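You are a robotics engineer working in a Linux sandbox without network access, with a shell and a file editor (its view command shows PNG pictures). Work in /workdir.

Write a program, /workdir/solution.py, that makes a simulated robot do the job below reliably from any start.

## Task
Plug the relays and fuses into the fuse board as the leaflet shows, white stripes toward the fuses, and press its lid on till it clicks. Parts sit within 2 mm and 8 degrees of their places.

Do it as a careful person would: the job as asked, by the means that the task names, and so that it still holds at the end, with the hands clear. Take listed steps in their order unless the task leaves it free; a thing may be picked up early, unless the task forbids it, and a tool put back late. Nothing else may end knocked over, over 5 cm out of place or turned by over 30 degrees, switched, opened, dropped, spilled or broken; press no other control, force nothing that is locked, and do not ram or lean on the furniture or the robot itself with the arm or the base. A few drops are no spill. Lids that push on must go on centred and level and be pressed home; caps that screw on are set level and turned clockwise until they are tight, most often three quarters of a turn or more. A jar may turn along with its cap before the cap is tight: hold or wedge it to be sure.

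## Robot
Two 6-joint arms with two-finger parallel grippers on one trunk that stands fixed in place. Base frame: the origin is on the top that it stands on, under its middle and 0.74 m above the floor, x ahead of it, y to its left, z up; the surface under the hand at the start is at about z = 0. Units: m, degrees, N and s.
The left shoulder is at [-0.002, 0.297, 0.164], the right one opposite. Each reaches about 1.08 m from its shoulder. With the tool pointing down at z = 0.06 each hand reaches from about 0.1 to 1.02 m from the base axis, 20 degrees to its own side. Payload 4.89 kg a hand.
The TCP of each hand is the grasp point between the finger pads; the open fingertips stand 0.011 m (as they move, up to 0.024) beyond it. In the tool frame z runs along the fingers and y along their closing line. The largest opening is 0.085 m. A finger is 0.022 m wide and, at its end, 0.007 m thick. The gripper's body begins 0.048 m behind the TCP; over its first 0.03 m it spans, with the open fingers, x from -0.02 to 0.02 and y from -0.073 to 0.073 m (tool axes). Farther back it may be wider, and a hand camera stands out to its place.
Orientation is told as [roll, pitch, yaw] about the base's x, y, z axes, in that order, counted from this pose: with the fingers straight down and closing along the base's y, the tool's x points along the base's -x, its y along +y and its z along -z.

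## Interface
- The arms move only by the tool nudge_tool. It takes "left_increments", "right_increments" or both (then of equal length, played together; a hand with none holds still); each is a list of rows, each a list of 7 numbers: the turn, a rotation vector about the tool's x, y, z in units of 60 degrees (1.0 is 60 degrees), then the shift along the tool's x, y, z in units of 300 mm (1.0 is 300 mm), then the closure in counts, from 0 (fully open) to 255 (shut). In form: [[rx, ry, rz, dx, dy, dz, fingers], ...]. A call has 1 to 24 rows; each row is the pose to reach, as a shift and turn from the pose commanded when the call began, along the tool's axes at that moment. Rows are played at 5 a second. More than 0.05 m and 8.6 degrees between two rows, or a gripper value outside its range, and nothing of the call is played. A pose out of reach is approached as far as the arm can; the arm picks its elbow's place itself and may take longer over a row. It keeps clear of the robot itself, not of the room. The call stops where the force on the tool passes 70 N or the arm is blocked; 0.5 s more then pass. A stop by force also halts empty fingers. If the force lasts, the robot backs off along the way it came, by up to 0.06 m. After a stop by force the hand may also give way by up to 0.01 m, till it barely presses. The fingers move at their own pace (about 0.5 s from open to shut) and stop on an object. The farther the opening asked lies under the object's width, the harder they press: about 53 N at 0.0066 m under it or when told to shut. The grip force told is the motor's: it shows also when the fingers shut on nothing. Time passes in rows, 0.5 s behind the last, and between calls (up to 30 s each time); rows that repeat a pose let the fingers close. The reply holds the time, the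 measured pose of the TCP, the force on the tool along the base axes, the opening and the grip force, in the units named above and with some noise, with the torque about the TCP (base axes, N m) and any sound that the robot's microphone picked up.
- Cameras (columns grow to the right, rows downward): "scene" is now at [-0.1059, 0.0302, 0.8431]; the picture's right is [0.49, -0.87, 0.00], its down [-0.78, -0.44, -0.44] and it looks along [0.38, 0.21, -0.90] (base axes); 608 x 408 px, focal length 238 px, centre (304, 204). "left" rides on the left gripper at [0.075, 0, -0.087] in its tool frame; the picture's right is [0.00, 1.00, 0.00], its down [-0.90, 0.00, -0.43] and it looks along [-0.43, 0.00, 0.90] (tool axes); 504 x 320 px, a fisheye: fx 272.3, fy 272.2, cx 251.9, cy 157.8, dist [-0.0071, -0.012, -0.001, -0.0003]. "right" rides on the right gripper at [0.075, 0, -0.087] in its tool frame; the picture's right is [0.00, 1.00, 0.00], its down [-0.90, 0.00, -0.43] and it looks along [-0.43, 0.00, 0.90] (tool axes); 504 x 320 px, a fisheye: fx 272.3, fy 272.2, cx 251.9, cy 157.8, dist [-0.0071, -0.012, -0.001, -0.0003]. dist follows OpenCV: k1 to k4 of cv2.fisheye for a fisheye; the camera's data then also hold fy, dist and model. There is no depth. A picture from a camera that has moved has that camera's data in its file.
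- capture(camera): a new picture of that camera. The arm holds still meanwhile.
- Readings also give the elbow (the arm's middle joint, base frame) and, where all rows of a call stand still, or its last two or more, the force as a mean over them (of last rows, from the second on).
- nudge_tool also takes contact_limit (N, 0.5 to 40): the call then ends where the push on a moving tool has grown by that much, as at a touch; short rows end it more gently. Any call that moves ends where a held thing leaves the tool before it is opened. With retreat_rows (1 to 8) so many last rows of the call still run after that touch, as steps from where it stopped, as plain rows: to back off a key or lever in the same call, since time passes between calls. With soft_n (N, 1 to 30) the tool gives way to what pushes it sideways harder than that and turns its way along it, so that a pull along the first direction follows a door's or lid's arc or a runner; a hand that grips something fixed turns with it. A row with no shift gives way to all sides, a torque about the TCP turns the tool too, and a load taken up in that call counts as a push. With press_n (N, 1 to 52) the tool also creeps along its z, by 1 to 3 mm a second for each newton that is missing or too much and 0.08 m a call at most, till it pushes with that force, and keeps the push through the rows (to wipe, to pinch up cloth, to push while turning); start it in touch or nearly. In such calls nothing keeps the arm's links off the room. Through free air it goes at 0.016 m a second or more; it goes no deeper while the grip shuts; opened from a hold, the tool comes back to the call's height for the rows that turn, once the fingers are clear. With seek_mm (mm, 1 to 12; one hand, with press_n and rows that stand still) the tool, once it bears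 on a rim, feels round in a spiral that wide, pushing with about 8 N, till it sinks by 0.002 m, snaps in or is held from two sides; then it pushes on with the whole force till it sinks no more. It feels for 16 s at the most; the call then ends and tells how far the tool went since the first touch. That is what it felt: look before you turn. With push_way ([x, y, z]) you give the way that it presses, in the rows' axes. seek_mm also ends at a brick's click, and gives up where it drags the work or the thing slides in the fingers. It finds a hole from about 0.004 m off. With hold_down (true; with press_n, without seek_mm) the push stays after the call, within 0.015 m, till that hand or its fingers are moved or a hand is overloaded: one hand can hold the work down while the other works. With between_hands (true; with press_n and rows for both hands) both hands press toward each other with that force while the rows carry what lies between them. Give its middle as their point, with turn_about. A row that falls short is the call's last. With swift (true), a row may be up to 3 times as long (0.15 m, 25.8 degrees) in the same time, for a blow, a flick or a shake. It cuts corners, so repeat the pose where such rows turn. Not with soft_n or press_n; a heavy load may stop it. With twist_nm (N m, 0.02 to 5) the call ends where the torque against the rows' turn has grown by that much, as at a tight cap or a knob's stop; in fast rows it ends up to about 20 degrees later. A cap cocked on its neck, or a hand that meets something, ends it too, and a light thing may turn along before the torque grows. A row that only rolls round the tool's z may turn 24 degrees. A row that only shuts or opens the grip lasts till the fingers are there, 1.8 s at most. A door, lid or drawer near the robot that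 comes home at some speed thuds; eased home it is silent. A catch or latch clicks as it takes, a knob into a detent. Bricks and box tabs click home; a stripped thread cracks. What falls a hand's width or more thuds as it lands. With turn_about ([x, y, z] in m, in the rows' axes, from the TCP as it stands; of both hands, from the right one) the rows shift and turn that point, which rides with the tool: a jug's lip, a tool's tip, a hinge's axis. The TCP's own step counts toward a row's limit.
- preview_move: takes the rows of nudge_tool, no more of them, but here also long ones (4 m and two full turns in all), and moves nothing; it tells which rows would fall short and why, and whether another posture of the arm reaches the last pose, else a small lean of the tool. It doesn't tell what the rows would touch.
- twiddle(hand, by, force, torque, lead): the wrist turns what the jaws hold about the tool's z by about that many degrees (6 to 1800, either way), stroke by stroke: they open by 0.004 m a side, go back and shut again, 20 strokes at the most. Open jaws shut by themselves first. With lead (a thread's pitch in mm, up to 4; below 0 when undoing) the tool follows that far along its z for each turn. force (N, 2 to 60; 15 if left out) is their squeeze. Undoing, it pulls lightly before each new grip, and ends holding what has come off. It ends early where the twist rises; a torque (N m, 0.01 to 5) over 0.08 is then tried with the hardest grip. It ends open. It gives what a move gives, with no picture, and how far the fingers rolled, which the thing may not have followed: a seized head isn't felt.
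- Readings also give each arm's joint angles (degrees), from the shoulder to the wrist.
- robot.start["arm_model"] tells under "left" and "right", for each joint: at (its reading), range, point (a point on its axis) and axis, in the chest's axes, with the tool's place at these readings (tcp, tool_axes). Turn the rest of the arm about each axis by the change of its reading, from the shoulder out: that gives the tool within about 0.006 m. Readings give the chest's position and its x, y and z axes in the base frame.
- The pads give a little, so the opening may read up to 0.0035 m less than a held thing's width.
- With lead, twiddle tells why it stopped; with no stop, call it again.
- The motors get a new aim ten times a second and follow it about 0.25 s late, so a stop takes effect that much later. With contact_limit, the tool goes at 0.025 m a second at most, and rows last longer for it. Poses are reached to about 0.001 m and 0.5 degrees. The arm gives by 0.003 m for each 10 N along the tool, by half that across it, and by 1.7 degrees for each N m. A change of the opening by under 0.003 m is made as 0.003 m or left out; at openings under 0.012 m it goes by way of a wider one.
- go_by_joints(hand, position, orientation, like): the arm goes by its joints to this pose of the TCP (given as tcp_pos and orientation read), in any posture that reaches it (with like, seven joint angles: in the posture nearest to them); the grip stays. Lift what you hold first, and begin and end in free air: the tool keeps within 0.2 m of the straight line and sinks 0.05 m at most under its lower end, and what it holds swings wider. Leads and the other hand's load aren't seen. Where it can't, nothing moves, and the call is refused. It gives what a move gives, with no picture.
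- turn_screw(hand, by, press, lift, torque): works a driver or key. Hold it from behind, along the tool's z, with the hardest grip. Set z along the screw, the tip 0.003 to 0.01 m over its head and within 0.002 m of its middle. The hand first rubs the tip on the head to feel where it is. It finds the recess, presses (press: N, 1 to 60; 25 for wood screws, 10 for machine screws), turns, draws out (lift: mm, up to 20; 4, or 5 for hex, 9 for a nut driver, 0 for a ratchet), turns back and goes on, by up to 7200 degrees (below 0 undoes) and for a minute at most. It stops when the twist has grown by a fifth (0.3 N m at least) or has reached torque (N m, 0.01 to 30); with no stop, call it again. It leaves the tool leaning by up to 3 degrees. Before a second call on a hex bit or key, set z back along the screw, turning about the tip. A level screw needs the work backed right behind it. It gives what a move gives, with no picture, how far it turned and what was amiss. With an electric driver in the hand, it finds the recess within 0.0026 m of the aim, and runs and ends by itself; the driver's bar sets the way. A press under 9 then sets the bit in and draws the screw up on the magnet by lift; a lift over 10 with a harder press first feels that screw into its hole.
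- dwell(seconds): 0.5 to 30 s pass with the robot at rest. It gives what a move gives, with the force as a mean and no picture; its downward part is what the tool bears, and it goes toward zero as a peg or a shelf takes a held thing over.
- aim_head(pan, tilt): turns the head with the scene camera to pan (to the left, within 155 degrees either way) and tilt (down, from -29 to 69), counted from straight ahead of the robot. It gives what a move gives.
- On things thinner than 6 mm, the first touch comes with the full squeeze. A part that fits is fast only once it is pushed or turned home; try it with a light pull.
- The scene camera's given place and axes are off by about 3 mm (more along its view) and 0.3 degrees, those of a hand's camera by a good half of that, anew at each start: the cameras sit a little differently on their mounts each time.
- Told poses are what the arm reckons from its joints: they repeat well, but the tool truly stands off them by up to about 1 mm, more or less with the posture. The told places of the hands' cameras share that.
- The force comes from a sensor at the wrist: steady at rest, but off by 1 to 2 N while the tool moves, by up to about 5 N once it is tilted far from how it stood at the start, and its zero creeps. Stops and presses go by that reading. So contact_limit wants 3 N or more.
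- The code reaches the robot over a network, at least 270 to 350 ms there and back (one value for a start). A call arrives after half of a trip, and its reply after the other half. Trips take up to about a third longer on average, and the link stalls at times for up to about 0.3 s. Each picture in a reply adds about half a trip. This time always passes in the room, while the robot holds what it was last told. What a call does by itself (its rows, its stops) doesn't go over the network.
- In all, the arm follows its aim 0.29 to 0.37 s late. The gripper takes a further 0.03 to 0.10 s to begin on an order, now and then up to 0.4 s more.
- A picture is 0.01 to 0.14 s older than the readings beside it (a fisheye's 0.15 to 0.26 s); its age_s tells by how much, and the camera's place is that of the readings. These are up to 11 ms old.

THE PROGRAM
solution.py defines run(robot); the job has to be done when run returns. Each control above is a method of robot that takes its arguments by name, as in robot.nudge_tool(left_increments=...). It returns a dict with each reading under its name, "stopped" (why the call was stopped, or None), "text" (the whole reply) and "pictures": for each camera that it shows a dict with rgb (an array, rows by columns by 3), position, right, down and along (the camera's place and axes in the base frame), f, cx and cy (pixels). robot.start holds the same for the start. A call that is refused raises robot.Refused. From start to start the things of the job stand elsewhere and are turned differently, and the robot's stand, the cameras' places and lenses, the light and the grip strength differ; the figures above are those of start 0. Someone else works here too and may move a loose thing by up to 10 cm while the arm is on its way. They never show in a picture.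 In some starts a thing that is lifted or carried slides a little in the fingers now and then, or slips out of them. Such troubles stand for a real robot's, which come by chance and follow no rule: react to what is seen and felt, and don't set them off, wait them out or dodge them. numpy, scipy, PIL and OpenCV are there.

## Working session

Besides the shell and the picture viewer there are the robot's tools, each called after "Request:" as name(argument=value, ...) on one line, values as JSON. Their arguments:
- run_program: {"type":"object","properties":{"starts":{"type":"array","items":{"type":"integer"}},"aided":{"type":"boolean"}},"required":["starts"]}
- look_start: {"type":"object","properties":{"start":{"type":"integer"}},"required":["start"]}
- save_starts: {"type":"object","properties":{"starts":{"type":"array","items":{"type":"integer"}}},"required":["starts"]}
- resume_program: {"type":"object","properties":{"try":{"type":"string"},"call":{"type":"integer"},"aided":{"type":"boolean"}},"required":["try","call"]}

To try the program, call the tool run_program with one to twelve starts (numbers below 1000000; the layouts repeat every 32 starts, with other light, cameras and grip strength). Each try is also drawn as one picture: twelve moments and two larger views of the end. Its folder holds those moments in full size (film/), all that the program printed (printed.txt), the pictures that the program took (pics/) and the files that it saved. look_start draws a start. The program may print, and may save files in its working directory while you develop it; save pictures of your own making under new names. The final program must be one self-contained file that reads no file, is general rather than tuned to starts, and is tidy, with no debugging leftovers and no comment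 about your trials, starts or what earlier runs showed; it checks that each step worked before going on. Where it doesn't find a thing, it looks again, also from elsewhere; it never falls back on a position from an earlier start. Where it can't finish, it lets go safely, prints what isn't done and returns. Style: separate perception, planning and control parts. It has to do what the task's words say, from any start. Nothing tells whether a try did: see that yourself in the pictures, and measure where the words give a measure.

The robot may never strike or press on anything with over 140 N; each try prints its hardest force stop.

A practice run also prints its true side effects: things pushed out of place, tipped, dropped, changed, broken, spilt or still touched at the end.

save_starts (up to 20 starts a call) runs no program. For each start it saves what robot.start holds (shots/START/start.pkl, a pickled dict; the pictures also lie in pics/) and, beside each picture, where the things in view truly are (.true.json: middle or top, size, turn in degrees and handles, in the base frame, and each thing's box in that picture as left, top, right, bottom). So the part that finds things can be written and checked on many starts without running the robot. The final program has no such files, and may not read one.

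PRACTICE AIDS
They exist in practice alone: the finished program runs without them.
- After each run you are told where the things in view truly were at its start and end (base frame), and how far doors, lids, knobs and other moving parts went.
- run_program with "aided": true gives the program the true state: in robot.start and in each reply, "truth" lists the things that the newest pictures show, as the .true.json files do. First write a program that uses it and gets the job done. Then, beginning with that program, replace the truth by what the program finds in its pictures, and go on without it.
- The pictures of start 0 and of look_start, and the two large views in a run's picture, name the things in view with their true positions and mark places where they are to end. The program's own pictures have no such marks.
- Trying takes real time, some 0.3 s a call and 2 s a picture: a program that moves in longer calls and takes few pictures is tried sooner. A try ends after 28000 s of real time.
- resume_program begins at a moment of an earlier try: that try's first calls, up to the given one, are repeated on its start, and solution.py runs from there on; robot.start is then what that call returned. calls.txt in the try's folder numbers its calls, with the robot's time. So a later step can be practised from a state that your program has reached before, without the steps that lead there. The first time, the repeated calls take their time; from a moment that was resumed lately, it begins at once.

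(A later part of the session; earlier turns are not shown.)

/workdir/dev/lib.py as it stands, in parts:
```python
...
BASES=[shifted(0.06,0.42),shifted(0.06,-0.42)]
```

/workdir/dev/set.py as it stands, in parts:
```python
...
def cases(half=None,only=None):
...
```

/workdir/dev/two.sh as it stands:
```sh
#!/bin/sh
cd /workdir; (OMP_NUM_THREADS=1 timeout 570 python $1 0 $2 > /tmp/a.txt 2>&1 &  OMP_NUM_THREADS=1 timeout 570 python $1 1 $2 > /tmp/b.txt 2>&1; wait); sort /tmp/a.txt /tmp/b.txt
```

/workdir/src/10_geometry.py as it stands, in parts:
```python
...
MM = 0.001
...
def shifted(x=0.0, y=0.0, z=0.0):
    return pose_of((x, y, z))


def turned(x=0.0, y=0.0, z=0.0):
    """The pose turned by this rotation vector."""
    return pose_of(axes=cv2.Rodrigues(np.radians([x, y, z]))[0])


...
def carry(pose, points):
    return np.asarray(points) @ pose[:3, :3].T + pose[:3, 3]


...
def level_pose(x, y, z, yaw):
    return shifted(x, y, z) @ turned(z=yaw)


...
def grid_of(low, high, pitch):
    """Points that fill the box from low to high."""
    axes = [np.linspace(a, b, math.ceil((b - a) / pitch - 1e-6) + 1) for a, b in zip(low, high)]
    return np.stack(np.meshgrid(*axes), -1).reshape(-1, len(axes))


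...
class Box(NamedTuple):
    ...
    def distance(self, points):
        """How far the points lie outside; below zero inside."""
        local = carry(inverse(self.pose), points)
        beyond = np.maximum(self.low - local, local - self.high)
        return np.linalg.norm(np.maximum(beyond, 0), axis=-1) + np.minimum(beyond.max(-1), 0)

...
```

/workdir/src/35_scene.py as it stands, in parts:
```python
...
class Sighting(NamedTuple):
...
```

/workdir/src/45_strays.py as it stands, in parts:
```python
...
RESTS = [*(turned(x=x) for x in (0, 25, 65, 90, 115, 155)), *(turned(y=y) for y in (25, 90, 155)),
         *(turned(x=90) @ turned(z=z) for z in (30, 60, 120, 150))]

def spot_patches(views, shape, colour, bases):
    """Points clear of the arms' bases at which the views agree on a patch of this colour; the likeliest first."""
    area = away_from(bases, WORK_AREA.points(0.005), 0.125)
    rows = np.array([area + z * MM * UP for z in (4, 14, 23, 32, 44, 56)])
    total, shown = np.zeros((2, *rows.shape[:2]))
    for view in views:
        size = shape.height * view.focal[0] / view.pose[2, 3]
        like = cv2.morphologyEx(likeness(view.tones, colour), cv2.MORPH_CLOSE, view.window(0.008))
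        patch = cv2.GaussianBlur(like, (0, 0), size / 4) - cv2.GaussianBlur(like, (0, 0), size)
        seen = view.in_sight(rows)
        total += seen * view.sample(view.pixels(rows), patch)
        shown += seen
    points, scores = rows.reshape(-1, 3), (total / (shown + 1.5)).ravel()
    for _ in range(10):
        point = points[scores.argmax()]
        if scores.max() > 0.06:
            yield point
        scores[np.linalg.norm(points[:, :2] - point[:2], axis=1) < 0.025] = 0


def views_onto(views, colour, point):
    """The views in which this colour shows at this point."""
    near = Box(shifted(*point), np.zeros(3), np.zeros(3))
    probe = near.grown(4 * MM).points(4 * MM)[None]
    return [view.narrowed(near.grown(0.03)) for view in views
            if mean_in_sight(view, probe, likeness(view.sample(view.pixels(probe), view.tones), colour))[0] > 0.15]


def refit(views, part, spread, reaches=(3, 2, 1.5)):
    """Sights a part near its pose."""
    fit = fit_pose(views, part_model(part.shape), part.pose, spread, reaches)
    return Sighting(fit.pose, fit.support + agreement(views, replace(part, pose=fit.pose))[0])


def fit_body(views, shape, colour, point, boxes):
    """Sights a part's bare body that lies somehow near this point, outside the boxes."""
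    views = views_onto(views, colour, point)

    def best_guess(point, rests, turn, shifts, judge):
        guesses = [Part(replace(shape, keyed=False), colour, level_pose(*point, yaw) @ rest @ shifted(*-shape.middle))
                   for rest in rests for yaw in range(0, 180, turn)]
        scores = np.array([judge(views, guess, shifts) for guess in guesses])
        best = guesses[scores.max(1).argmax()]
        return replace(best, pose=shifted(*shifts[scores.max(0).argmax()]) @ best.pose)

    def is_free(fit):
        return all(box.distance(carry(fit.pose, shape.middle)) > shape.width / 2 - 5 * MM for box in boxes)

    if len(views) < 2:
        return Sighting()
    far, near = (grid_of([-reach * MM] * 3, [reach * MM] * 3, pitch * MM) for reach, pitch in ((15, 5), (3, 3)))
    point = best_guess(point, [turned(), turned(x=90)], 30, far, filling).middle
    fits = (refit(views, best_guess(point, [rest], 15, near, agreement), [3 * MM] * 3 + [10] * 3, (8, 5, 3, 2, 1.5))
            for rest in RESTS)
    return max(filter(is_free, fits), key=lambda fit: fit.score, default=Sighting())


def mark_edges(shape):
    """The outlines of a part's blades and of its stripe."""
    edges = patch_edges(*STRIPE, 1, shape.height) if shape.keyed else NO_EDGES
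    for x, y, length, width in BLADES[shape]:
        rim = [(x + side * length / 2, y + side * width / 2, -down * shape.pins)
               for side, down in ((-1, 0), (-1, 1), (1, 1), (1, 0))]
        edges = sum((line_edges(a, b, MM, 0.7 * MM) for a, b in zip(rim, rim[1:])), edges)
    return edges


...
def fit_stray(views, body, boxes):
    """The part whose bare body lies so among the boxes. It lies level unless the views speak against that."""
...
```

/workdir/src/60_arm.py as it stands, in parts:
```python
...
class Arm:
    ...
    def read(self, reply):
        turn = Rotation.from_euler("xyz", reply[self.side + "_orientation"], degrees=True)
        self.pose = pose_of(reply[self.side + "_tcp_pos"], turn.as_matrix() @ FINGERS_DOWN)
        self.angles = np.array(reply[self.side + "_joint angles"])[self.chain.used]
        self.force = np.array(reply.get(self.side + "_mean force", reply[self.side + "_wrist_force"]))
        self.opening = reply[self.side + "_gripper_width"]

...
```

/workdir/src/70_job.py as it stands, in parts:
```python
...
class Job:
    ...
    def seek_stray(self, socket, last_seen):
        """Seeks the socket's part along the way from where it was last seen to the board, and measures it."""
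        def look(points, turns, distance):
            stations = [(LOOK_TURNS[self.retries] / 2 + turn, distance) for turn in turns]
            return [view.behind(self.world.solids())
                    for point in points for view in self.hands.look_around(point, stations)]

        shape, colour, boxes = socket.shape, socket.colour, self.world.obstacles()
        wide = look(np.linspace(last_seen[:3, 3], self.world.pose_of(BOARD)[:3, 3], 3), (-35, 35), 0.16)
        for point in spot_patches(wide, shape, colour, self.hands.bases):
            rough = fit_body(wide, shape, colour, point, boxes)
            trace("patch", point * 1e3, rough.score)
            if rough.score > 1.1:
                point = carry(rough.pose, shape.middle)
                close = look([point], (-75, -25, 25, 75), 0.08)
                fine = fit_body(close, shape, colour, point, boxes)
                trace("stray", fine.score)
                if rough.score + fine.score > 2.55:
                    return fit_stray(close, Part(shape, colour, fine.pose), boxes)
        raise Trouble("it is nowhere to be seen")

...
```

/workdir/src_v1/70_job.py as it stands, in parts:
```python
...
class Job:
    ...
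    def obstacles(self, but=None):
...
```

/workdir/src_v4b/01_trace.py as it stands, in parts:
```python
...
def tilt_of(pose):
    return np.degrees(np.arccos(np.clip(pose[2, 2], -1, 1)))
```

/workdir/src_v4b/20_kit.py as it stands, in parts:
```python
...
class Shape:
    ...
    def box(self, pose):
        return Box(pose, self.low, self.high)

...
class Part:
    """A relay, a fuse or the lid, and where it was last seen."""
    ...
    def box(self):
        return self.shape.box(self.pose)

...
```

View /tmp/a.png

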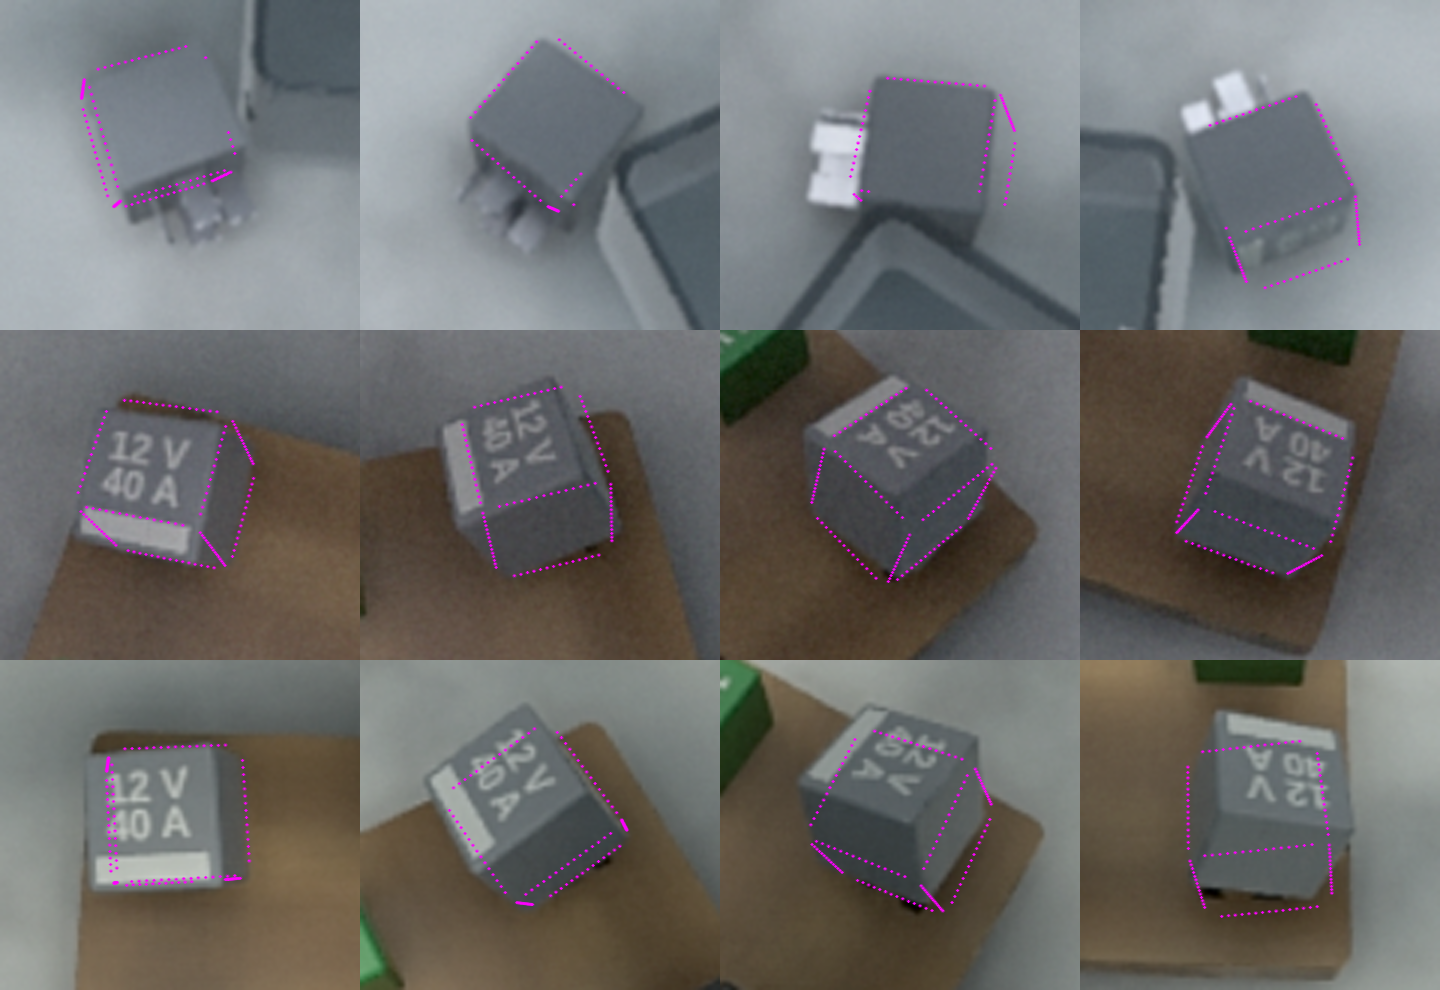

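```bash
cd /workdir; python - <<'PY'
def sub(f,a,b,n=1):
    t=open(f).read(); assert t.count(a)>=1,(f,a); open(f,'w').write(t.replace(a,b,n))
def between(f,a,b,new):
    t=open(f).read(); i=t.index(a); j=t.index(b,i) if b else len(t); open(f,'w').write(t[:i]+new+t[j:])
J,S='src/70_job.py','src/45_strays.py'
between(S,"RESTS = ","\n\n\ndef spot_patches","""RESTS = [*(turned(x=x) for x in (0, 25, -25, 65, 90)), *(turned(y=y) for y in (25, -25, 90)),
         *(turned(x=90) @ turned(z=z) for z in (30, 60))]""")
between(S,"def fit_body(","def mark_edges(",'''def fit_body(views, shape, colour, point, reach, boxes):
    """Sights a part's body that lies somehow within reach of this point, outside the boxes.

    A relay's stripe counts only where it faces up.
    """
    views = views_onto(views, colour, point)

    def best_guess(point, rests, yaws, reach, judge):
        guesses = [Part(shape if rest[2, 2] > 0.8 else replace(shape, keyed=False), colour,
                        level_pose(*point, yaw) @ rest @ shifted(*-shape.middle)) for rest in rests for yaw in yaws]
        shifts = grid_of([-reach] * 3, [reach] * 3, 5 * MM)
        scores = np.array([judge(views, guess, shifts) for guess in guesses])
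        best = guesses[scores.max(1).argmax()]
        return replace(best, pose=shifted(*shifts[scores.max(0).argmax()]) @ best.pose)

    def is_free(fit):
        return all(box.distance(carry(fit.pose, shape.middle)) > shape.width / 2 - 5 * MM for box in boxes)

    if len(views) < 2:
        return Sighting()
    point = best_guess(point, [turned(), turned(x=90)], range(0, 180, 30), reach, filling).middle
    guesses = (best_guess(point, [rest], range(0, 360, 15), 3 * MM, agreement) for rest in RESTS)
    fits = (refit(views, guess, [3 * MM] * 3 + [10] * 3, (8, 5, 3, 2, 1.5)) for guess in guesses)
    return max(filter(is_free, fits), key=lambda fit: fit.score, default=Sighting())


''')
sub(J,"fit_body(wide, shape, colour, point, boxes)","fit_body(wide, shape, colour, point, 0.015, boxes)")
sub(J,"fit_body(close, shape, colour, point, boxes)","fit_body(close, shape, colour, point, 0.0, boxes)")
PY
cat > dev/w5.py <<'PY'
exec(open('/workdir/dev/set.py').read())
F={}
def centre(p,shape): return carry(p,(0,0,(shape.height-shape.pins)/2))
for s in cases(sys.argv[1],sys.argv[2] if len(sys.argv)>2 else None):
    T=[]; W=s['views']('wide'); V=s['views']('close'); c=np.array(s['truth']['centre']); t0=time.time(); B=s['world'].obstacles(); sh,co=s['shape'],s['colour']; p=None
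    for i,q in enumerate(spot_patches(W,sh,co,BASES)):
        if np.linalg.norm((q-c)[:2])>0.04: continue
        f=fit_body(W,sh,co,q,0.015,B); T.append('%d: %.2f'%(i,f.score))
        if f.score>1.1:
            if not V: p=Part(sh,co,f.pose); T.append('wide only'); break
            g=fit_body(V,sh,co,carry(f.pose,sh.middle),0.0,B); T.append('+%.2f'%g.score)
            if f.score+g.score>2.55: p=fit_stray(V,Part(sh,co,g.pose),B); break
    F[s['key']]=None if p is None or not V else p.pose
    print(s['key'],s['id'],s['truth']['centre'],s['truth']['tilt'],None if p is None else ((centre(p.pose,p.shape)-c)*1e3).round(1),p and round(tilt_of(p.pose)),' '.join(T),'%.0f s'%(time.time()-t0),flush=True)
    pickle.dump(F,open('/tmp/fit_%s.pkl'%sys.argv[1],'wb'))
PY
sed -i 's/timeout 570/timeout 1500/g' dev/two.sh; dev/two.sh dev/w5.py
```

```text
Still running in the background as job /tmp/bash_jobs.1000/16ad856c22df (pid 2361).
```

```bash
ls /tmp/bash_jobs.1000/16ad856c22df; cat /tmp/bash_jobs.1000/16ad856c22df/rc 2>/dev/null; pgrep -af w5.py; sort /tmp/a.txt /tmp/b.txt
```

```text
pid
rc
stderr
stdout
waiter
0
37_00 119:green relay [0.013, 0.232, 0.032] 90 [-0.2 -0.7 -0. ] 90 0: 1.68 +1.57 23 s
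37_01 119:large orange fuse [0.187, -0.246, 0.022] 90 [-1.   0.8  0.5] 90 0: 0.00 1: 1.35 +1.44 23 s
37_02 119:large yellow fuse [0.188, -0.025, 0.044] 90 [-0.4  0.6  0.6] 90 0: 1.55 +1.63 21 s
37_03 119:large blue fuse [0.158, -0.071, 0.044] 90 [-0.3  0.1  0.6] 90 0: 1.63 +1.56 17 s
37_04 119:small red fuse [0.229, -0.22, 0.021] 90 [-1.1  0.5 -0.5] 90 0: 1.67 +1.68 14 s
37_05 119:small yellow fuse [0.176, -0.127, 0.005] 83 [-0.2  1.1  0.2] 84 0: 1.72 +1.74 18 s
37_06 120:green relay [0.165, 0.041, 0.059] 0 [ 0.3  0.2 -0.6] 0 0: 1.55 +1.57 27 s
37_07 120:large orange fuse [0.168, -0.231, 0.022] 90 [-0.4  0.4  0.4] 90 0: 1.65 +1.69 23 s
37_08 120:large green fuse [0.22, -0.236, 0.028] 111 [ 0.2 -0.1 -1.3] 106 0: 1.56 +1.60 23 s
37_09 120:large yellow fuse [0.267, -0.229, 0.004] 90 [0.5 0.3 0.4] 90 0: 1.69 +1.67 18 s
37_10 120:large blue fuse [0.132, -0.325, 0.004] 90 [-0.3  0.2  0.4] 90 0: 1.57 +1.62 15 s
37_11 120:small blue fuse [0.206, -0.169, 0.009] 180 [0.1 0.2 0.2] 180 0: 1.60 +1.50 12 s
37_12 121:grey relay [0.144, 0.217, 0.019] 0 None None 0: 0.80 4: 0.83 21 s
37_13 121:green relay [0.213, 0.132, 0.023] 157 [-0.2 -0.3 -1.3] 158 0: 1.49 +1.45 25 s
37_14 121:black relay [0.026, 0.073, 0.014] 90 [-0.7  0.2  0. ] 90 7: 1.51 wide only 7 s
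37_15 121:large yellow fuse [0.157, -0.055, 0.044] 90 [-0.1 -0.3 -0.3] 94 0: 1.69 +1.77 20 s
37_16 121:small yellow fuse [0.316, -0.136, 0.003] 90 [-0.1  0.2 -0.5] 90 0: 1.64 +1.63 11 s
37_17 122:black relay [0.092, 0.038, 0.019] 0 [ 0.5  0.1 -0.6] 1 1: 1.30 wide only 15 s
37_18 122:large green fuse [0.171, -0.145, 0.004] 90 [-0.4 -0.3  0.4] 90 0: 1.61 +1.50 21 s
37_19 122:large red fuse [0.135, -0.14, 0.005] 79 [ 0.  -0.6 -0.6] 90 0: 1.65 +1.67 17 s
37_20 122:large yellow fuse [0.291, -0.062, 0.01] 90 [-0.7 -0.4 -0.3] 87 0: 1.79 +1.70 15 s
37_21 122:large blue fuse [0.211, -0.129, 0.007] 90 [ 0.2  0.1 -1. ] 89 0: 1.69 +1.64 22 s
37_22 122:small blue fuse [0.25, -0.138, 0.003] 90 [ 0.2  0.2 -0.5] 90 0: 1.72 +1.70 16 s
38_00 123:black relay [0.192, 0.121, 0.018] 90 [ 0.1  1.1 -0.5] 89 0: 1.49 +1.37 34 s
38_01 123:large green fuse [0.156, -0.246, 0.024] 71 [ 1.  -0.5  0.2] 74 0: 1.45 +1.50 20 s
38_02 124:black relay [0.059, 0.036, 0.014] 90 [-2.3 11.3 -1.7] 89 5: 1.27 wide only 10 s
38_03 125:black relay [0.067, 0.126, 0.032] 90 [ 0.5 -0.3 -0. ] 90 0: 1.41 +1.50 21 s
38_04 125:large green fuse [0.069, -0.237, 0.022] 90 [-0.4  0.3  0.4] 90 0: 1.72 +1.46 23 s
38_05 126:large orange fuse [0.173, -0.255, 0.022] 90 [ 0.2 -0.1  0.5] 90 0: 1.66 +1.51 17 s
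38_06 127:small blue fuse [0.215, -0.19, 0.021] 90 [ 0.7  0.9 -0.5] 90 0: 1.72 +1.57 14 s
38_07 128:small yellow fuse [0.091, -0.165, 0.027] 180 [ 1.  -0.1  0.2] 180 0: 1.36 +1.39 16 s
38_08 129:black relay [0.009, 0.171, 0.033] 25 [-0.1  0.2  0. ] 25 0: 1.39 +1.48 23 s
38_09 131:black relay [0.079, 0.114, 0.014] 90 [-1.  -0.5 -0. ] 90 0: 1.53 +1.42 16 s
38_10 131:large orange fuse [0.195, -0.132, 0.014] 90 [-0.2 -0.7  0. ] 89 0: 1.55 wide only 19 s
38_11 132:large blue fuse [0.099, -0.095, 0.004] 90 [ 0.5 -0.5  0.4] 90 0: 1.69 +1.53 22 s
a00 113:black relay [-0.002, 0.154, 0.014] 90 [ 0.8 -0.5 -0. ] 90 0: 1.56 +1.52 21 s
a01 113:green relay [0.333, 0.031, 0.014] 90 [ 1.  -0.4 -0. ] 90 0: 1.66 +1.65 18 s
a03 113:large orange fuse [0.029, -0.176, 0.033] 90 [-0.2 -0.3 -0.4] 90 0: 1.46 +1.41 25 s
a05 113:large red fuse [0.01, -0.093, 0.004] 90 [0.4 0.5 0.4] 90 0: 1.67 +1.69 17 s
a07 113:large blue fuse [0.082, -0.067, 0.004] 90 [0.7 0.5 0.4] 90 0: 1.77 +1.53 20 s
a09 114:grey relay [0.203, 0.33, 0.014] 90 None None 1: 0.00 2: 0.00 22 s
a10 114:green relay [0.014, 0.257, 0.014] 90 [ 1.   0.5 -0. ] 90 0: 1.67 +1.47 24 s
a11 114:black relay [0.184, 0.18, 0.014] 90 [ 1.3  0.3 -0. ] 90 0: 1.46 +1.63 23 s
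a12 114:large orange fuse [0.176, -0.238, 0.022] 90 [0.3 0.3 0.5] 90 0: 1.74 +1.54 18 s
a19 115:black relay [0.045, 0.212, 0.031] 27 [-0.5  0.2 -0.7] 27 0: 1.44 +1.40 22 s
a22 115:black relay [0.13, 0.191, 0.014] 90 [-0.7 -0.4 -0. ] 90 0: 1.49 +1.50 23 s
a23 115:large green fuse [0.059, -0.075, 0.004] 90 [0.  0.  0.4] 90 0: 1.63 +1.60 15 s
a24 115:large red fuse [0.058, -0.183, 0.033] 90 [ 0.2 -0.8 -0.4] 90 0: 1.54 +1.39 22 s
a25 115:small red fuse [0.189, -0.19, 0.003] 90 [ 0.4 -0.  -0.4] 90 0: 1.60 +1.60 11 s
a26 115:small yellow fuse [0.123, -0.142, 0.003] 90 [ 0.9  0.7 -0.5] 90 0: 1.71 +1.59 16 s
a27 116:black relay [0.159, 0.134, 0.014] 90 [-0.5  0.1  0. ] 90 0: 1.66 +1.55 23 s
a28 116:grey relay [0.08, 0.207, 0.033] 25 None None 0: 1.53 +0.99 5: 1.36 +1.08 6: 0.00 49 s
a29 116:green relay [0.095, -0.024, 0.014] 90 [ 0.6 -0.2  0. ] 90 0: 1.61 +1.48 17 s
a31 116:large red fuse [0.09, 0.011, 0.004] 90 [0.1 0.6 0.4] 90 0: 1.51 +1.41 14 s
a32 116:large yellow fuse [0.297, -0.158, 0.017] 180 [0.2 0.2 0.1] 180 0: 1.43 +1.31 15 s
a33 116:large blue fuse [-0.004, -0.089, 0.004] 90 [-0.6 -0.1  0.5] 90 0: 1.78 +1.80 14 s
a34 116:small blue fuse [0.261, -0.228, 0.009] 180 [-0.2 -0.6  0.2] 180 1: 1.46 +1.56 14 s
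a35 116:small red fuse [0.107, -0.296, 0.021] 90 [-0.9 -0.  -0.4] 90 0: 1.62 +1.37 13 s
a36 117:grey relay [0.067, 0.166, 0.033] 25 [0.5 0.5 0.5] 25 0: 1.60 +1.51 22 s
a37 117:green relay [0.131, 0.083, 0.059] 0 [ 0.5 -0.5 -0.4] 0 0: 1.64 +1.59 21 s
a38 117:black relay [0.076, 0.027, 0.014] 90 None None 1: 0.00 8: 0.00 16 s
a39 118:black relay [0.052, 0.047, 0.014] 90 None None 0: 1.23 +0.00 13 s
a40 118:black relay [0.259, 0.113, 0.019] 180 [ 0.1  0.5 -0.5] 180 0: 1.43 +1.48 22 s
a42 118:large red fuse [0.035, -0.079, 0.004] 90 [ 0.2 -0.3  0.4] 90 0: 1.73 +1.64 17 s
a43 118:large blue fuse [0.137, -0.046, 0.044] 90 None None 0: 0.00 4: 1.86 +0.00 18 s
a46 118:small yellow fuse [0.161, -0.184, 0.003] 90 [ 0.1  0.  -0.5] 90 0: 1.75 +1.65 18 s
```

```bash
cd /workdir; ls; ls src dev; wc -l src/*.py final_v3.py solution.py; cat mk.sh; cat /tmp/bash_jobs.1000/16ad856c22df/stdout | tail -80; nproc
```

```text
dev
final_v3.py
mk.sh
pics
runs
shots
solution.py
src
src_v1
src_v2
src_v3a
src_v3b
src_v3c
src_v3d
src_v4a
src_v4b
start0
tmp
dev:
ba.py
base.py
bo.py
cam.py
collect.py
drop.py
e1.py
e2.py
e2e.py
e2erep.sh
e3.py
e4.py
e4b.py
e5.py
e6.py
e7.py
e8.py
geo.py
geo2.py
geo3.py
inj.py
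kin.py
lib.py
mkdrop.sh
mke2e.sh
mkinj.sh
mkset.py
mont.py
rep.sh
rp.py
samples.py
sc.py
set.py
summ.py
t1.py
t10.py
t11.py
t12.py
t13.py
t14.py
t15.py
t16.py
t17.py
t18.py
t19.py
t2.py
t20.py
t21.py
t22.py
t23.py
t24.py
t25.py
t26.py
t27.py
t28.py
t29.py
t3.py
t30.py
t4.py
t5.py
t6.py
t7.py
t8.py
t9.py
tail.py
two.sh
u1.py
u10.py
u11.py
u12.py
u13.py
u14.py
u15.py
u16.py
u2.py
u3.py
u4.py
u5.py
u6.py
u7.py
u8.py
u9.py
v1.py
v2.py
v3.py
v4.py
v5.py
v6.py
v7.py
w1.py
w10.py
w2.py
w3.py
w4.py
w5.py
w6.py
w7.py
w8.py
w9.py
wall.py
x1.py
x2.py

src:
00_head.py
01_trace.py
10_geometry.py
20_kit.py
30_fit.py
35_scene.py
40_models.py
45_strays.py
50_plan.py
60_arm.py
70_job.py
    33 src/00_head.py
    13 src/01_trace.py
   112 src/10_geometry.py
   178 src/20_kit.py
   215 src/30_fit.py
   133 src/35_scene.py
   201 src/40_models.py
   110 src/45_strays.py
   269 src/50_plan.py
   154 src/60_arm.py
   455 src/70_job.py
  1496 final_v3.py
  1934 solution.py
  5303 total
#!/bin/sh
cd /workdir
python - "$@" <<'PY'
import glob,sys,ast
final = sys.argv[1:] == ['final']
parts=[open(f).read().strip('\n') for f in sorted(glob.glob('src/*.py')) if not (final and 'trace' in f)]
text='\n\n\n'.join(parts)+'\n'
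if final:
    text=''.join(l for l in text.splitlines(True) if not l.lstrip().startswith('trace('))
else:
    text+=''.join(open(f).read() for f in ['dev/tail.py']+sys.argv[1:])
ast.parse(text); open('solution.py','w').write(text)
PY
37_00 119:green relay [0.013, 0.232, 0.032] 90 [-0.2 -0.7 -0. ] 90 0: 1.68 +1.57 23 s
37_01 119:large orange fuse [0.187, -0.246, 0.022] 90 [-1.   0.8  0.5] 90 0: 0.00 1: 1.35 +1.44 23 s
37_02 119:large yellow fuse [0.188, -0.025, 0.044] 90 [-0.4  0.6  0.6] 90 0: 1.55 +1.63 21 s
37_03 119:large blue fuse [0.158, -0.071, 0.044] 90 [-0.3  0.1  0.6] 90 0: 1.63 +1.56 17 s
37_04 119:small red fuse [0.229, -0.22, 0.021] 90 [-1.1  0.5 -0.5] 90 0: 1.67 +1.68 14 s
37_05 119:small yellow fuse [0.176, -0.127, 0.005] 83 [-0.2  1.1  0.2] 84 0: 1.72 +1.74 18 s
37_06 120:green relay [0.165, 0.041, 0.059] 0 [ 0.3  0.2 -0.6] 0 0: 1.55 +1.57 27 s
37_07 120:large orange fuse [0.168, -0.231, 0.022] 90 [-0.4  0.4  0.4] 90 0: 1.65 +1.69 23 s
37_08 120:large green fuse [0.22, -0.236, 0.028] 111 [ 0.2 -0.1 -1.3] 106 0: 1.56 +1.60 23 s
37_09 120:large yellow fuse [0.267, -0.229, 0.004] 90 [0.5 0.3 0.4] 90 0: 1.69 +1.67 18 s
37_10 120:large blue fuse [0.132, -0.325, 0.004] 90 [-0.3  0.2  0.4] 90 0: 1.57 +1.62 15 s
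37_11 120:small blue fuse [0.206, -0.169, 0.009] 180 [0.1 0.2 0.2] 180 0: 1.60 +1.50 12 s
37_12 121:grey relay [0.144, 0.217, 0.019] 0 None None 0: 0.80 4: 0.83 21 s
37_13 121:green relay [0.213, 0.132, 0.023] 157 [-0.2 -0.3 -1.3] 158 0: 1.49 +1.45 25 s
37_14 121:black relay [0.026, 0.073, 0.014] 90 [-0.7  0.2  0. ] 90 7: 1.51 wide only 7 s
37_15 121:large yellow fuse [0.157, -0.055, 0.044] 90 [-0.1 -0.3 -0.3] 94 0: 1.69 +1.77 20 s
37_16 121:small yellow fuse [0.316, -0.136, 0.003] 90 [-0.1  0.2 -0.5] 90 0: 1.64 +1.63 11 s
37_17 122:black relay [0.092, 0.038, 0.019] 0 [ 0.5  0.1 -0.6] 1 1: 1.30 wide only 15 s
37_18 122:large green fuse [0.171, -0.145, 0.004] 90 [-0.4 -0.3  0.4] 90 0: 1.61 +1.50 21 s
37_19 122:large red fuse [0.135, -0.14, 0.005] 79 [ 0.  -0.6 -0.6] 90 0: 1.65 +1.67 17 s
37_20 122:large yellow fuse [0.291, -0.062, 0.01] 90 [-0.7 -0.4 -0.3] 87 0: 1.79 +1.70 15 s
37_21 122:large blue fuse [0.211, -0.129, 0.007] 90 [ 0.2  0.1 -1. ] 89 0: 1.69 +1.64 22 s
37_22 122:small blue fuse [0.25, -0.138, 0.003] 90 [ 0.2  0.2 -0.5] 90 0: 1.72 +1.70 16 s
38_00 123:black relay [0.192, 0.121, 0.018] 90 [ 0.1  1.1 -0.5] 89 0: 1.49 +1.37 34 s
38_01 123:large green fuse [0.156, -0.246, 0.024] 71 [ 1.  -0.5  0.2] 74 0: 1.45 +1.50 20 s
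38_02 124:black relay [0.059, 0.036, 0.014] 90 [-2.3 11.3 -1.7] 89 5: 1.27 wide only 10 s
38_03 125:black relay [0.067, 0.126, 0.032] 90 [ 0.5 -0.3 -0. ] 90 0: 1.41 +1.50 21 s
38_04 125:large green fuse [0.069, -0.237, 0.022] 90 [-0.4  0.3  0.4] 90 0: 1.72 +1.46 23 s
38_05 126:large orange fuse [0.173, -0.255, 0.022] 90 [ 0.2 -0.1  0.5] 90 0: 1.66 +1.51 17 s
38_06 127:small blue fuse [0.215, -0.19, 0.021] 90 [ 0.7  0.9 -0.5] 90 0: 1.72 +1.57 14 s
38_07 128:small yellow fuse [0.091, -0.165, 0.027] 180 [ 1.  -0.1  0.2] 180 0: 1.36 +1.39 16 s
38_08 129:black relay [0.009, 0.171, 0.033] 25 [-0.1  0.2  0. ] 25 0: 1.39 +1.48 23 s
38_09 131:black relay [0.079, 0.114, 0.014] 90 [-1.  -0.5 -0. ] 90 0: 1.53 +1.42 16 s
38_10 131:large orange fuse [0.195, -0.132, 0.014] 90 [-0.2 -0.7  0. ] 89 0: 1.55 wide only 19 s
38_11 132:large blue fuse [0.099, -0.095, 0.004] 90 [ 0.5 -0.5  0.4] 90 0: 1.69 +1.53 22 s
a00 113:black relay [-0.002, 0.154, 0.014] 90 [ 0.8 -0.5 -0. ] 90 0: 1.56 +1.52 21 s
a01 113:green relay [0.333, 0.031, 0.014] 90 [ 1.  -0.4 -0. ] 90 0: 1.66 +1.65 18 s
a03 113:large orange fuse [0.029, -0.176, 0.033] 90 [-0.2 -0.3 -0.4] 90 0: 1.46 +1.41 25 s
a05 113:large red fuse [0.01, -0.093, 0.004] 90 [0.4 0.5 0.4] 90 0: 1.67 +1.69 17 s
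a07 113:large blue fuse [0.082, -0.067, 0.004] 90 [0.7 0.5 0.4] 90 0: 1.77 +1.53 20 s
a09 114:grey relay [0.203, 0.33, 0.014] 90 None None 1: 0.00 2: 0.00 22 s
a10 114:green relay [0.014, 0.257, 0.014] 90 [ 1.   0.5 -0. ] 90 0: 1.67 +1.47 24 s
a11 114:black relay [0.184, 0.18, 0.014] 90 [ 1.3  0.3 -0. ] 90 0: 1.46 +1.63 23 s
a12 114:large orange fuse [0.176, -0.238, 0.022] 90 [0.3 0.3 0.5] 90 0: 1.74 +1.54 18 s
a19 115:black relay [0.045, 0.212, 0.031] 27 [-0.5  0.2 -0.7] 27 0: 1.44 +1.40 22 s
a22 115:black relay [0.13, 0.191, 0.014] 90 [-0.7 -0.4 -0. ] 90 0: 1.49 +1.50 23 s
a23 115:large green fuse [0.059, -0.075, 0.004] 90 [0.  0.  0.4] 90 0: 1.63 +1.60 15 s
a24 115:large red fuse [0.058, -0.183, 0.033] 90 [ 0.2 -0.8 -0.4] 90 0: 1.54 +1.39 22 s
a25 115:small red fuse [0.189, -0.19, 0.003] 90 [ 0.4 -0.  -0.4] 90 0: 1.60 +1.60 11 s
a26 115:small yellow fuse [0.123, -0.142, 0.003] 90 [ 0.9  0.7 -0.5] 90 0: 1.71 +1.59 16 s
a27 116:black relay [0.159, 0.134, 0.014] 90 [-0.5  0.1  0. ] 90 0: 1.66 +1.55 23 s
a28 116:grey relay [0.08, 0.207, 0.033] 25 None None 0: 1.53 +0.99 5: 1.36 +1.08 6: 0.00 49 s
a29 116:green relay [0.095, -0.024, 0.014] 90 [ 0.6 -0.2  0. ] 90 0: 1.61 +1.48 17 s
a31 116:large red fuse [0.09, 0.011, 0.004] 90 [0.1 0.6 0.4] 90 0: 1.51 +1.41 14 s
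a32 116:large yellow fuse [0.297, -0.158, 0.017] 180 [0.2 0.2 0.1] 180 0: 1.43 +1.31 15 s
a33 116:large blue fuse [-0.004, -0.089, 0.004] 90 [-0.6 -0.1  0.5] 90 0: 1.78 +1.80 14 s
a34 116:small blue fuse [0.261, -0.228, 0.009] 180 [-0.2 -0.6  0.2] 180 1: 1.46 +1.56 14 s
a35 116:small red fuse [0.107, -0.296, 0.021] 90 [-0.9 -0.  -0.4] 90 0: 1.62 +1.37 13 s
a36 117:grey relay [0.067, 0.166, 0.033] 25 [0.5 0.5 0.5] 25 0: 1.60 +1.51 22 s
a37 117:green relay [0.131, 0.083, 0.059] 0 [ 0.5 -0.5 -0.4] 0 0: 1.64 +1.59 21 s
a38 117:black relay [0.076, 0.027, 0.014] 90 None None 1: 0.00 8: 0.00 16 s
a39 118:black relay [0.052, 0.047, 0.014] 90 None None 0: 1.23 +0.00 13 s
a40 118:black relay [0.259, 0.113, 0.019] 180 [ 0.1  0.5 -0.5] 180 0: 1.43 +1.48 22 s
a42 118:large red fuse [0.035, -0.079, 0.004] 90 [ 0.2 -0.3  0.4] 90 0: 1.73 +1.64 17 s
a43 118:large blue fuse [0.137, -0.046, 0.044] 90 None None 0: 0.00 4: 1.86 +0.00 18 s
a46 118:small yellow fuse [0.161, -0.184, 0.003] 90 [ 0.1  0.  -0.5] 90 0: 1.75 +1.65 18 s
2
```

```bash
cd /workdir; cat src/00_head.py src/01_trace.py src/10_geometry.py src/20_kit.py
```

```text
"""Plugs the relays and fuses into the fuse board and presses its lid on.

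The head's camera finds the board, the lid and the two blocks of parts; the hand cameras measure them
closely. Each part is gripped, carried over its socket, felt in and pushed till it clicks, and is then
looked at in its place. After any trouble the hand is freed and the bench is looked over anew.
"""

import contextlib
import copy
import itertools
import math
from dataclasses import dataclass, replace
from functools import cache, partial
from typing import NamedTuple

import cv2
import numpy as np
from scipy import ndimage
from scipy.optimize import linear_sum_assignment
from scipy.spatial.transform import Rotation


class Trouble(Exception):
    """A step did not come out as it should."""


class OutOfReach(Trouble):
    """The working arm can't get to where a step needs it."""


class FellShort(Trouble):
    """A move ended before its goal, though nothing stopped it."""



def trace(*what):
    pass



def yaw_of(pose):
    return np.degrees(np.arctan2(pose[1, 0] - pose[0, 1], pose[0, 0] + pose[1, 1]))


def tilt_of(pose):
    return np.degrees(np.arccos(np.clip(pose[2, 2], -1, 1)))
# ----------------------------------------------------------------------------
# Geometry: a pose is a 4 x 4 matrix, lengths are in metres, angles in degrees
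# ----------------------------------------------------------------------------

MM = 0.001
UP = np.array([0.0, 0.0, 1.0])
FINGERS_DOWN = np.diag([-1.0, 1.0, -1.0])


def pose_of(place=(0, 0, 0), axes=None):
    pose = np.eye(4)
    pose[:3, 3] = place
    if axes is not None:
        pose[:3, :3] = axes
    return pose


def shifted(x=0.0, y=0.0, z=0.0):
    return pose_of((x, y, z))


def turned(x=0.0, y=0.0, z=0.0):
    """The pose turned by this rotation vector."""
    return pose_of(axes=cv2.Rodrigues(np.radians([x, y, z]))[0])


def stepped(step):
    """The pose for six numbers: a shift and a rotation vector."""
    pose = turned(*step[3:6])
    pose[:3, 3] = step[:3]
    return pose


def inverse(pose):
    return pose_of(-pose[:3, :3].T @ pose[:3, 3], pose[:3, :3].T)


def carry(pose, points):
    return np.asarray(points) @ pose[:3, :3].T + pose[:3, 3]


def step_between(a, b):
    """The shift and rotation vector from pose a to pose b, in a's axes."""
    change = inverse(a) @ b
    return np.r_[change[:3, 3], Rotation.from_matrix(change[:3, :3]).as_rotvec(degrees=True)]


def gap_between(a, b):
    """The distance and the angle between two poses."""
    step = step_between(a, b)
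    return np.linalg.norm(step[:3]), np.linalg.norm(step[3:])


def level_pose(x, y, z, yaw):
    return shifted(x, y, z) @ turned(z=yaw)


def unit(vectors):
    return vectors / np.maximum(np.linalg.norm(vectors, axis=-1, keepdims=True), 1e-12)


def nearest_axis(way):
    """The axis, forward or backward, that is nearest to this direction."""
    return np.sign(way) * (np.arange(3) == np.abs(way).argmax())


def corners_of(low, high):
    return np.array(list(itertools.product(*zip(low, high))), float)


def grid_of(low, high, pitch):
    """Points that fill the box from low to high."""
    axes = [np.linspace(a, b, math.ceil((b - a) / pitch - 1e-6) + 1) for a, b in zip(low, high)]
    return np.stack(np.meshgrid(*axes), -1).reshape(-1, len(axes))


def away_from(poses, points, distance):
    """Those of the points that lie, seen from above, at least this far from each of the poses."""
    for pose in poses:
        points = points[np.linalg.norm(points[:, :2] - pose[:2, 3], axis=1) > distance]
    return points


class Box(NamedTuple):
    pose: np.ndarray
    low: np.ndarray
    high: np.ndarray

    def at(self, pose):
        return self._replace(pose=pose @ self.pose)

    def grown(self, margin):
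        return Box(self.pose, np.subtract(self.low, margin), np.add(self.high, margin))

    def points(self, pitch):
        return carry(self.pose, grid_of(self.low, self.high, pitch))

    def distance(self, points):
        """How far the points lie outside; below zero inside."""
        local = carry(inverse(self.pose), points)
        beyond = np.maximum(self.low - local, local - self.high)
        return np.linalg.norm(np.maximum(beyond, 0), axis=-1) + np.minimum(beyond.max(-1), 0)

    def hides(self, eye, points):
        """Which of the lines from the eye to the points pass through the box."""
        start = carry(inverse(self.pose), eye)
        way = carry(inverse(self.pose), points) - start
        way = np.where(np.abs(way) < 1e-9, 1e-9, way)
        a, b = (self.low - start) / way, (self.high - start) / way
        enter, leave = np.minimum(a, b).max(-1), np.maximum(a, b).min(-1)
        return (enter < leave) & (enter < 1) & (leave > 0)


# ----------------------------------------------------------------------------
# The kit: sizes, colours and the leaflet's plan
# ----------------------------------------------------------------------------

@dataclass(frozen=True)
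class Shape:
    """A part's body, with its origin in the middle of the underside. Fingers close along its x."""
    length: float
    width: float
    height: float
    pins: float
    rounding: float
    keyed: bool = False

    @property
    def low(self):
        return np.array([-self.length / 2, -self.width / 2, 0])

    @property
    def high(self):
        return np.array([self.length / 2, self.width / 2, self.height])

    @property
    def middle(self):
        return self.height / 2 * UP

    def box(self, pose):
        return Box(pose, self.low, self.high)

    def span(self, way):
        """Its size along this direction."""
        return np.abs(way) @ (self.high - self.low)


RELAY = Shape(28 * MM, 28 * MM, 26 * MM, 11 * MM, 2 * MM, keyed=True)
LARGE_FUSE = Shape(29.2 * MM, 8.9 * MM, 21.6 * MM, 12.7 * MM, 0.8 * MM)
SMALL_FUSE = Shape(19.1 * MM, 5.1 * MM, 12 * MM, 6.5 * MM, 0.5 * MM)
LID = Shape(114.6 * MM, 191 * MM, 44 * MM, 0.0, 4 * MM)
HANDLE = Shape(10 * MM, 60 * MM, 20 * MM, 0.0, 2 * MM)
BOARD = Shape(108 * MM, 184 * MM, 40 * MM, 0.0, 2 * MM)
BOARD_FLANGE = 24 * MM
BOARD_FITTINGS = [Box(np.eye(4), *np.array(corners) * MM) for corners in (  # the ledge, the flange and the cable
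    ((-58, -96, 0), (58, 96, 32)), ((-45, -119, 0), (45, 119, 7)), ((54, -74, 0), (108, -50, 26)))]
STRIPE = (-9.5 * MM, 0.0, 5.4 * MM, 23.5 * MM)  # on a relay's top: x, y, length, width
BLADES = {RELAY: np.array([(8, 0, 0, 6.3), (0, 8.4, 6.3, 0), (0, -8.4, 6.3, 0), (-8.3, 0, 6.3, 0)]) * MM,
          LARGE_FUSE: np.array([(8.25, 0, 8, 0), (-8.25, 0, 8, 0)]) * MM,
          SMALL_FUSE: np.array([(4.6, 0, 5.2, 0), (-4.6, 0, 5.2, 0)]) * MM}


@dataclass(frozen=True)
class Socket:
    """A place on the board, counted from the middle of its top, and the part that belongs there."""
    name: str
    shape: Shape
    colour: str
    x: float
    y: float
    z: float = 0.0

    @property
    def place(self):
        return shifted(self.x, self.y, self.z)

    @property
    def depth(self):
        """How far the part goes in."""
        return self.shape.pins - self.z


RELAY_SOCKETS = [Socket(f"{name} relay", RELAY, colour, 26.8 * MM, y * MM) for name, colour, y in (
    ("START", "black", 66), ("FAN", "grey", 22), ("PUMP", "green", -22), ("HORN", "black", -66))]
FUSE_SOCKETS = [Socket(f"{name} fuse", shape, colour, -23.3 * MM, y * MM) for name, shape, colour, y in (
    ("large 40 A", LARGE_FUSE, "orange", -20), ("large 30 A", LARGE_FUSE, "green", 3),
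    ("large 50 A", LARGE_FUSE, "red", 26), ("large 20 A", LARGE_FUSE, "yellow", 49),
    ("large 60 A", LARGE_FUSE, "blue", 72), ("small 15 A", SMALL_FUSE, "blue", -79),
    ("small 10 A", SMALL_FUSE, "red", -60), ("small 20 A", SMALL_FUSE, "yellow", -41))]
LID_SOCKET = Socket("lid", LID, "lid", 0.0, 0.0, -8 * MM)


@dataclass(frozen=True)
class Block:
    """A wooden block, in whose pockets the parts for these sockets stand."""
    shape: Shape
    pockets: tuple
    sockets: tuple


RELAY_BLOCK = Block(Shape(110 * MM, 110 * MM, 18 * MM, 0.0, 1 * MM),
                    tuple(itertools.product((-30 * MM, 30 * MM), repeat=2)), tuple(RELAY_SOCKETS))
FUSE_BLOCK = Block(Shape(110 * MM, 156 * MM, 18 * MM, 0.0, 1 * MM),
                   tuple(itertools.product((-30 * MM, 30 * MM), (-57 * MM, -19 * MM, 19 * MM, 57 * MM))),
                   tuple(FUSE_SOCKETS))
BLOCKS = (RELAY_BLOCK, FUSE_BLOCK)

LEAFLET, WALL = "leaflet", "wall"
LEAFLET_FACE = np.array([[-0.095, 0.21, 0], [-0.095, -0.21, 0], [0.055, -0.21, 0.265], [0.055, 0.21, 0.265]])


class Colour(NamedTuple):
    """Ranges of hue, saturation and value, where the bench counts as white."""
    hue: tuple = (-999, 999)
    saturation: tuple = (-1, 0.27)
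    value: tuple = (0.2, 9)


COLOURS = {
    "lid": Colour(value=(0.56, 0.86)), "handle": Colour(value=(-1, 0.42)),
    "black": Colour(value=(-1, 0.38)), "grey": Colour(value=(0.36, 0.8)),
    "red": Colour((-15, 14), (0.2, 2)), "orange": Colour((16, 27), (0.6, 2), (0.45, 9)),
    "yellow": Colour((39, 62), (0.35, 2)), "green": Colour((90, 155), (0.22, 2), (0.12, 9)),
    "blue": Colour((207, 245), (0.22, 2), (0.3, 9)), "wood": Colour((22, 38), (0.33, 0.64), (0.12, 9)),
}


@dataclass(eq=False)
class Part:
    """A relay, a fuse or the lid, and where it was last seen."""
    shape: Shape
    colour: str
    pose: np.ndarray

    def box(self):
        return self.shape.box(self.pose)

    def bounds(self):
        """A box round the body and the pins."""
        return Box(self.pose, self.shape.low - self.shape.pins * UP, self.shape.high)

    @property
    def middle(self):
        return carry(self.pose, self.shape.middle)

    @property
    def grip(self):
        """The shape that the fingers close on."""
        return HANDLE if self.shape == LID else self.shape

    @property
    def stands(self):
        return self.pose[2, 2] > 0.8

    @property
    def foot(self):
        """The height of its lowest point."""
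        return carry(self.pose, corners_of(*self.bounds()[1:]))[:, 2].min()

    def width_in(self, hold):
        """How far apart the fingers are in this hold on it."""
        return self.grip.span(hold[:3, 1]) + self.shape.pins * abs(hold[2, 1])

    def suits(self, socket):
        return (self.shape, self.colour) == (socket.shape, socket.colour)


def block_of(socket):
    return next(block for block in BLOCKS if socket in block.sockets)


def number_like(socket):
    """How many sockets take the same kind of part as this one."""
    return sum((other.shape, other.colour) == (socket.shape, socket.colour) for other in block_of(socket).sockets)


def fingertip(opening):
    """How far the fingertips stand beyond the TCP."""
    return math.sqrt(0.0575 ** 2 - (opening / 2 - 0.0055) ** 2) - 0.033


def finger_boxes(opening):
    """Boxes round the pads, their backs, the knuckles and the links, in the tool's axes."""
    half, tip = opening / 2, fingertip(opening)
    spans = [(0.011, half, half + 0.0075, tip - 0.038, tip), (0.008, half, half + 0.014, tip - 0.04, tip - 0.006),
             (0.019, half, half + 0.014, tip - 0.06, tip - 0.04), (0.012, half, half + 0.031, tip - 0.06, tip - 0.044),
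             (0.018, half / 2, 0.066, -0.09, tip - 0.068)]
    return [Box(turned(z=side), np.array([-x, near, back]), np.array([x, far, front]))
            for x, near, far, back, front in spans for side in (0, 180)]
```

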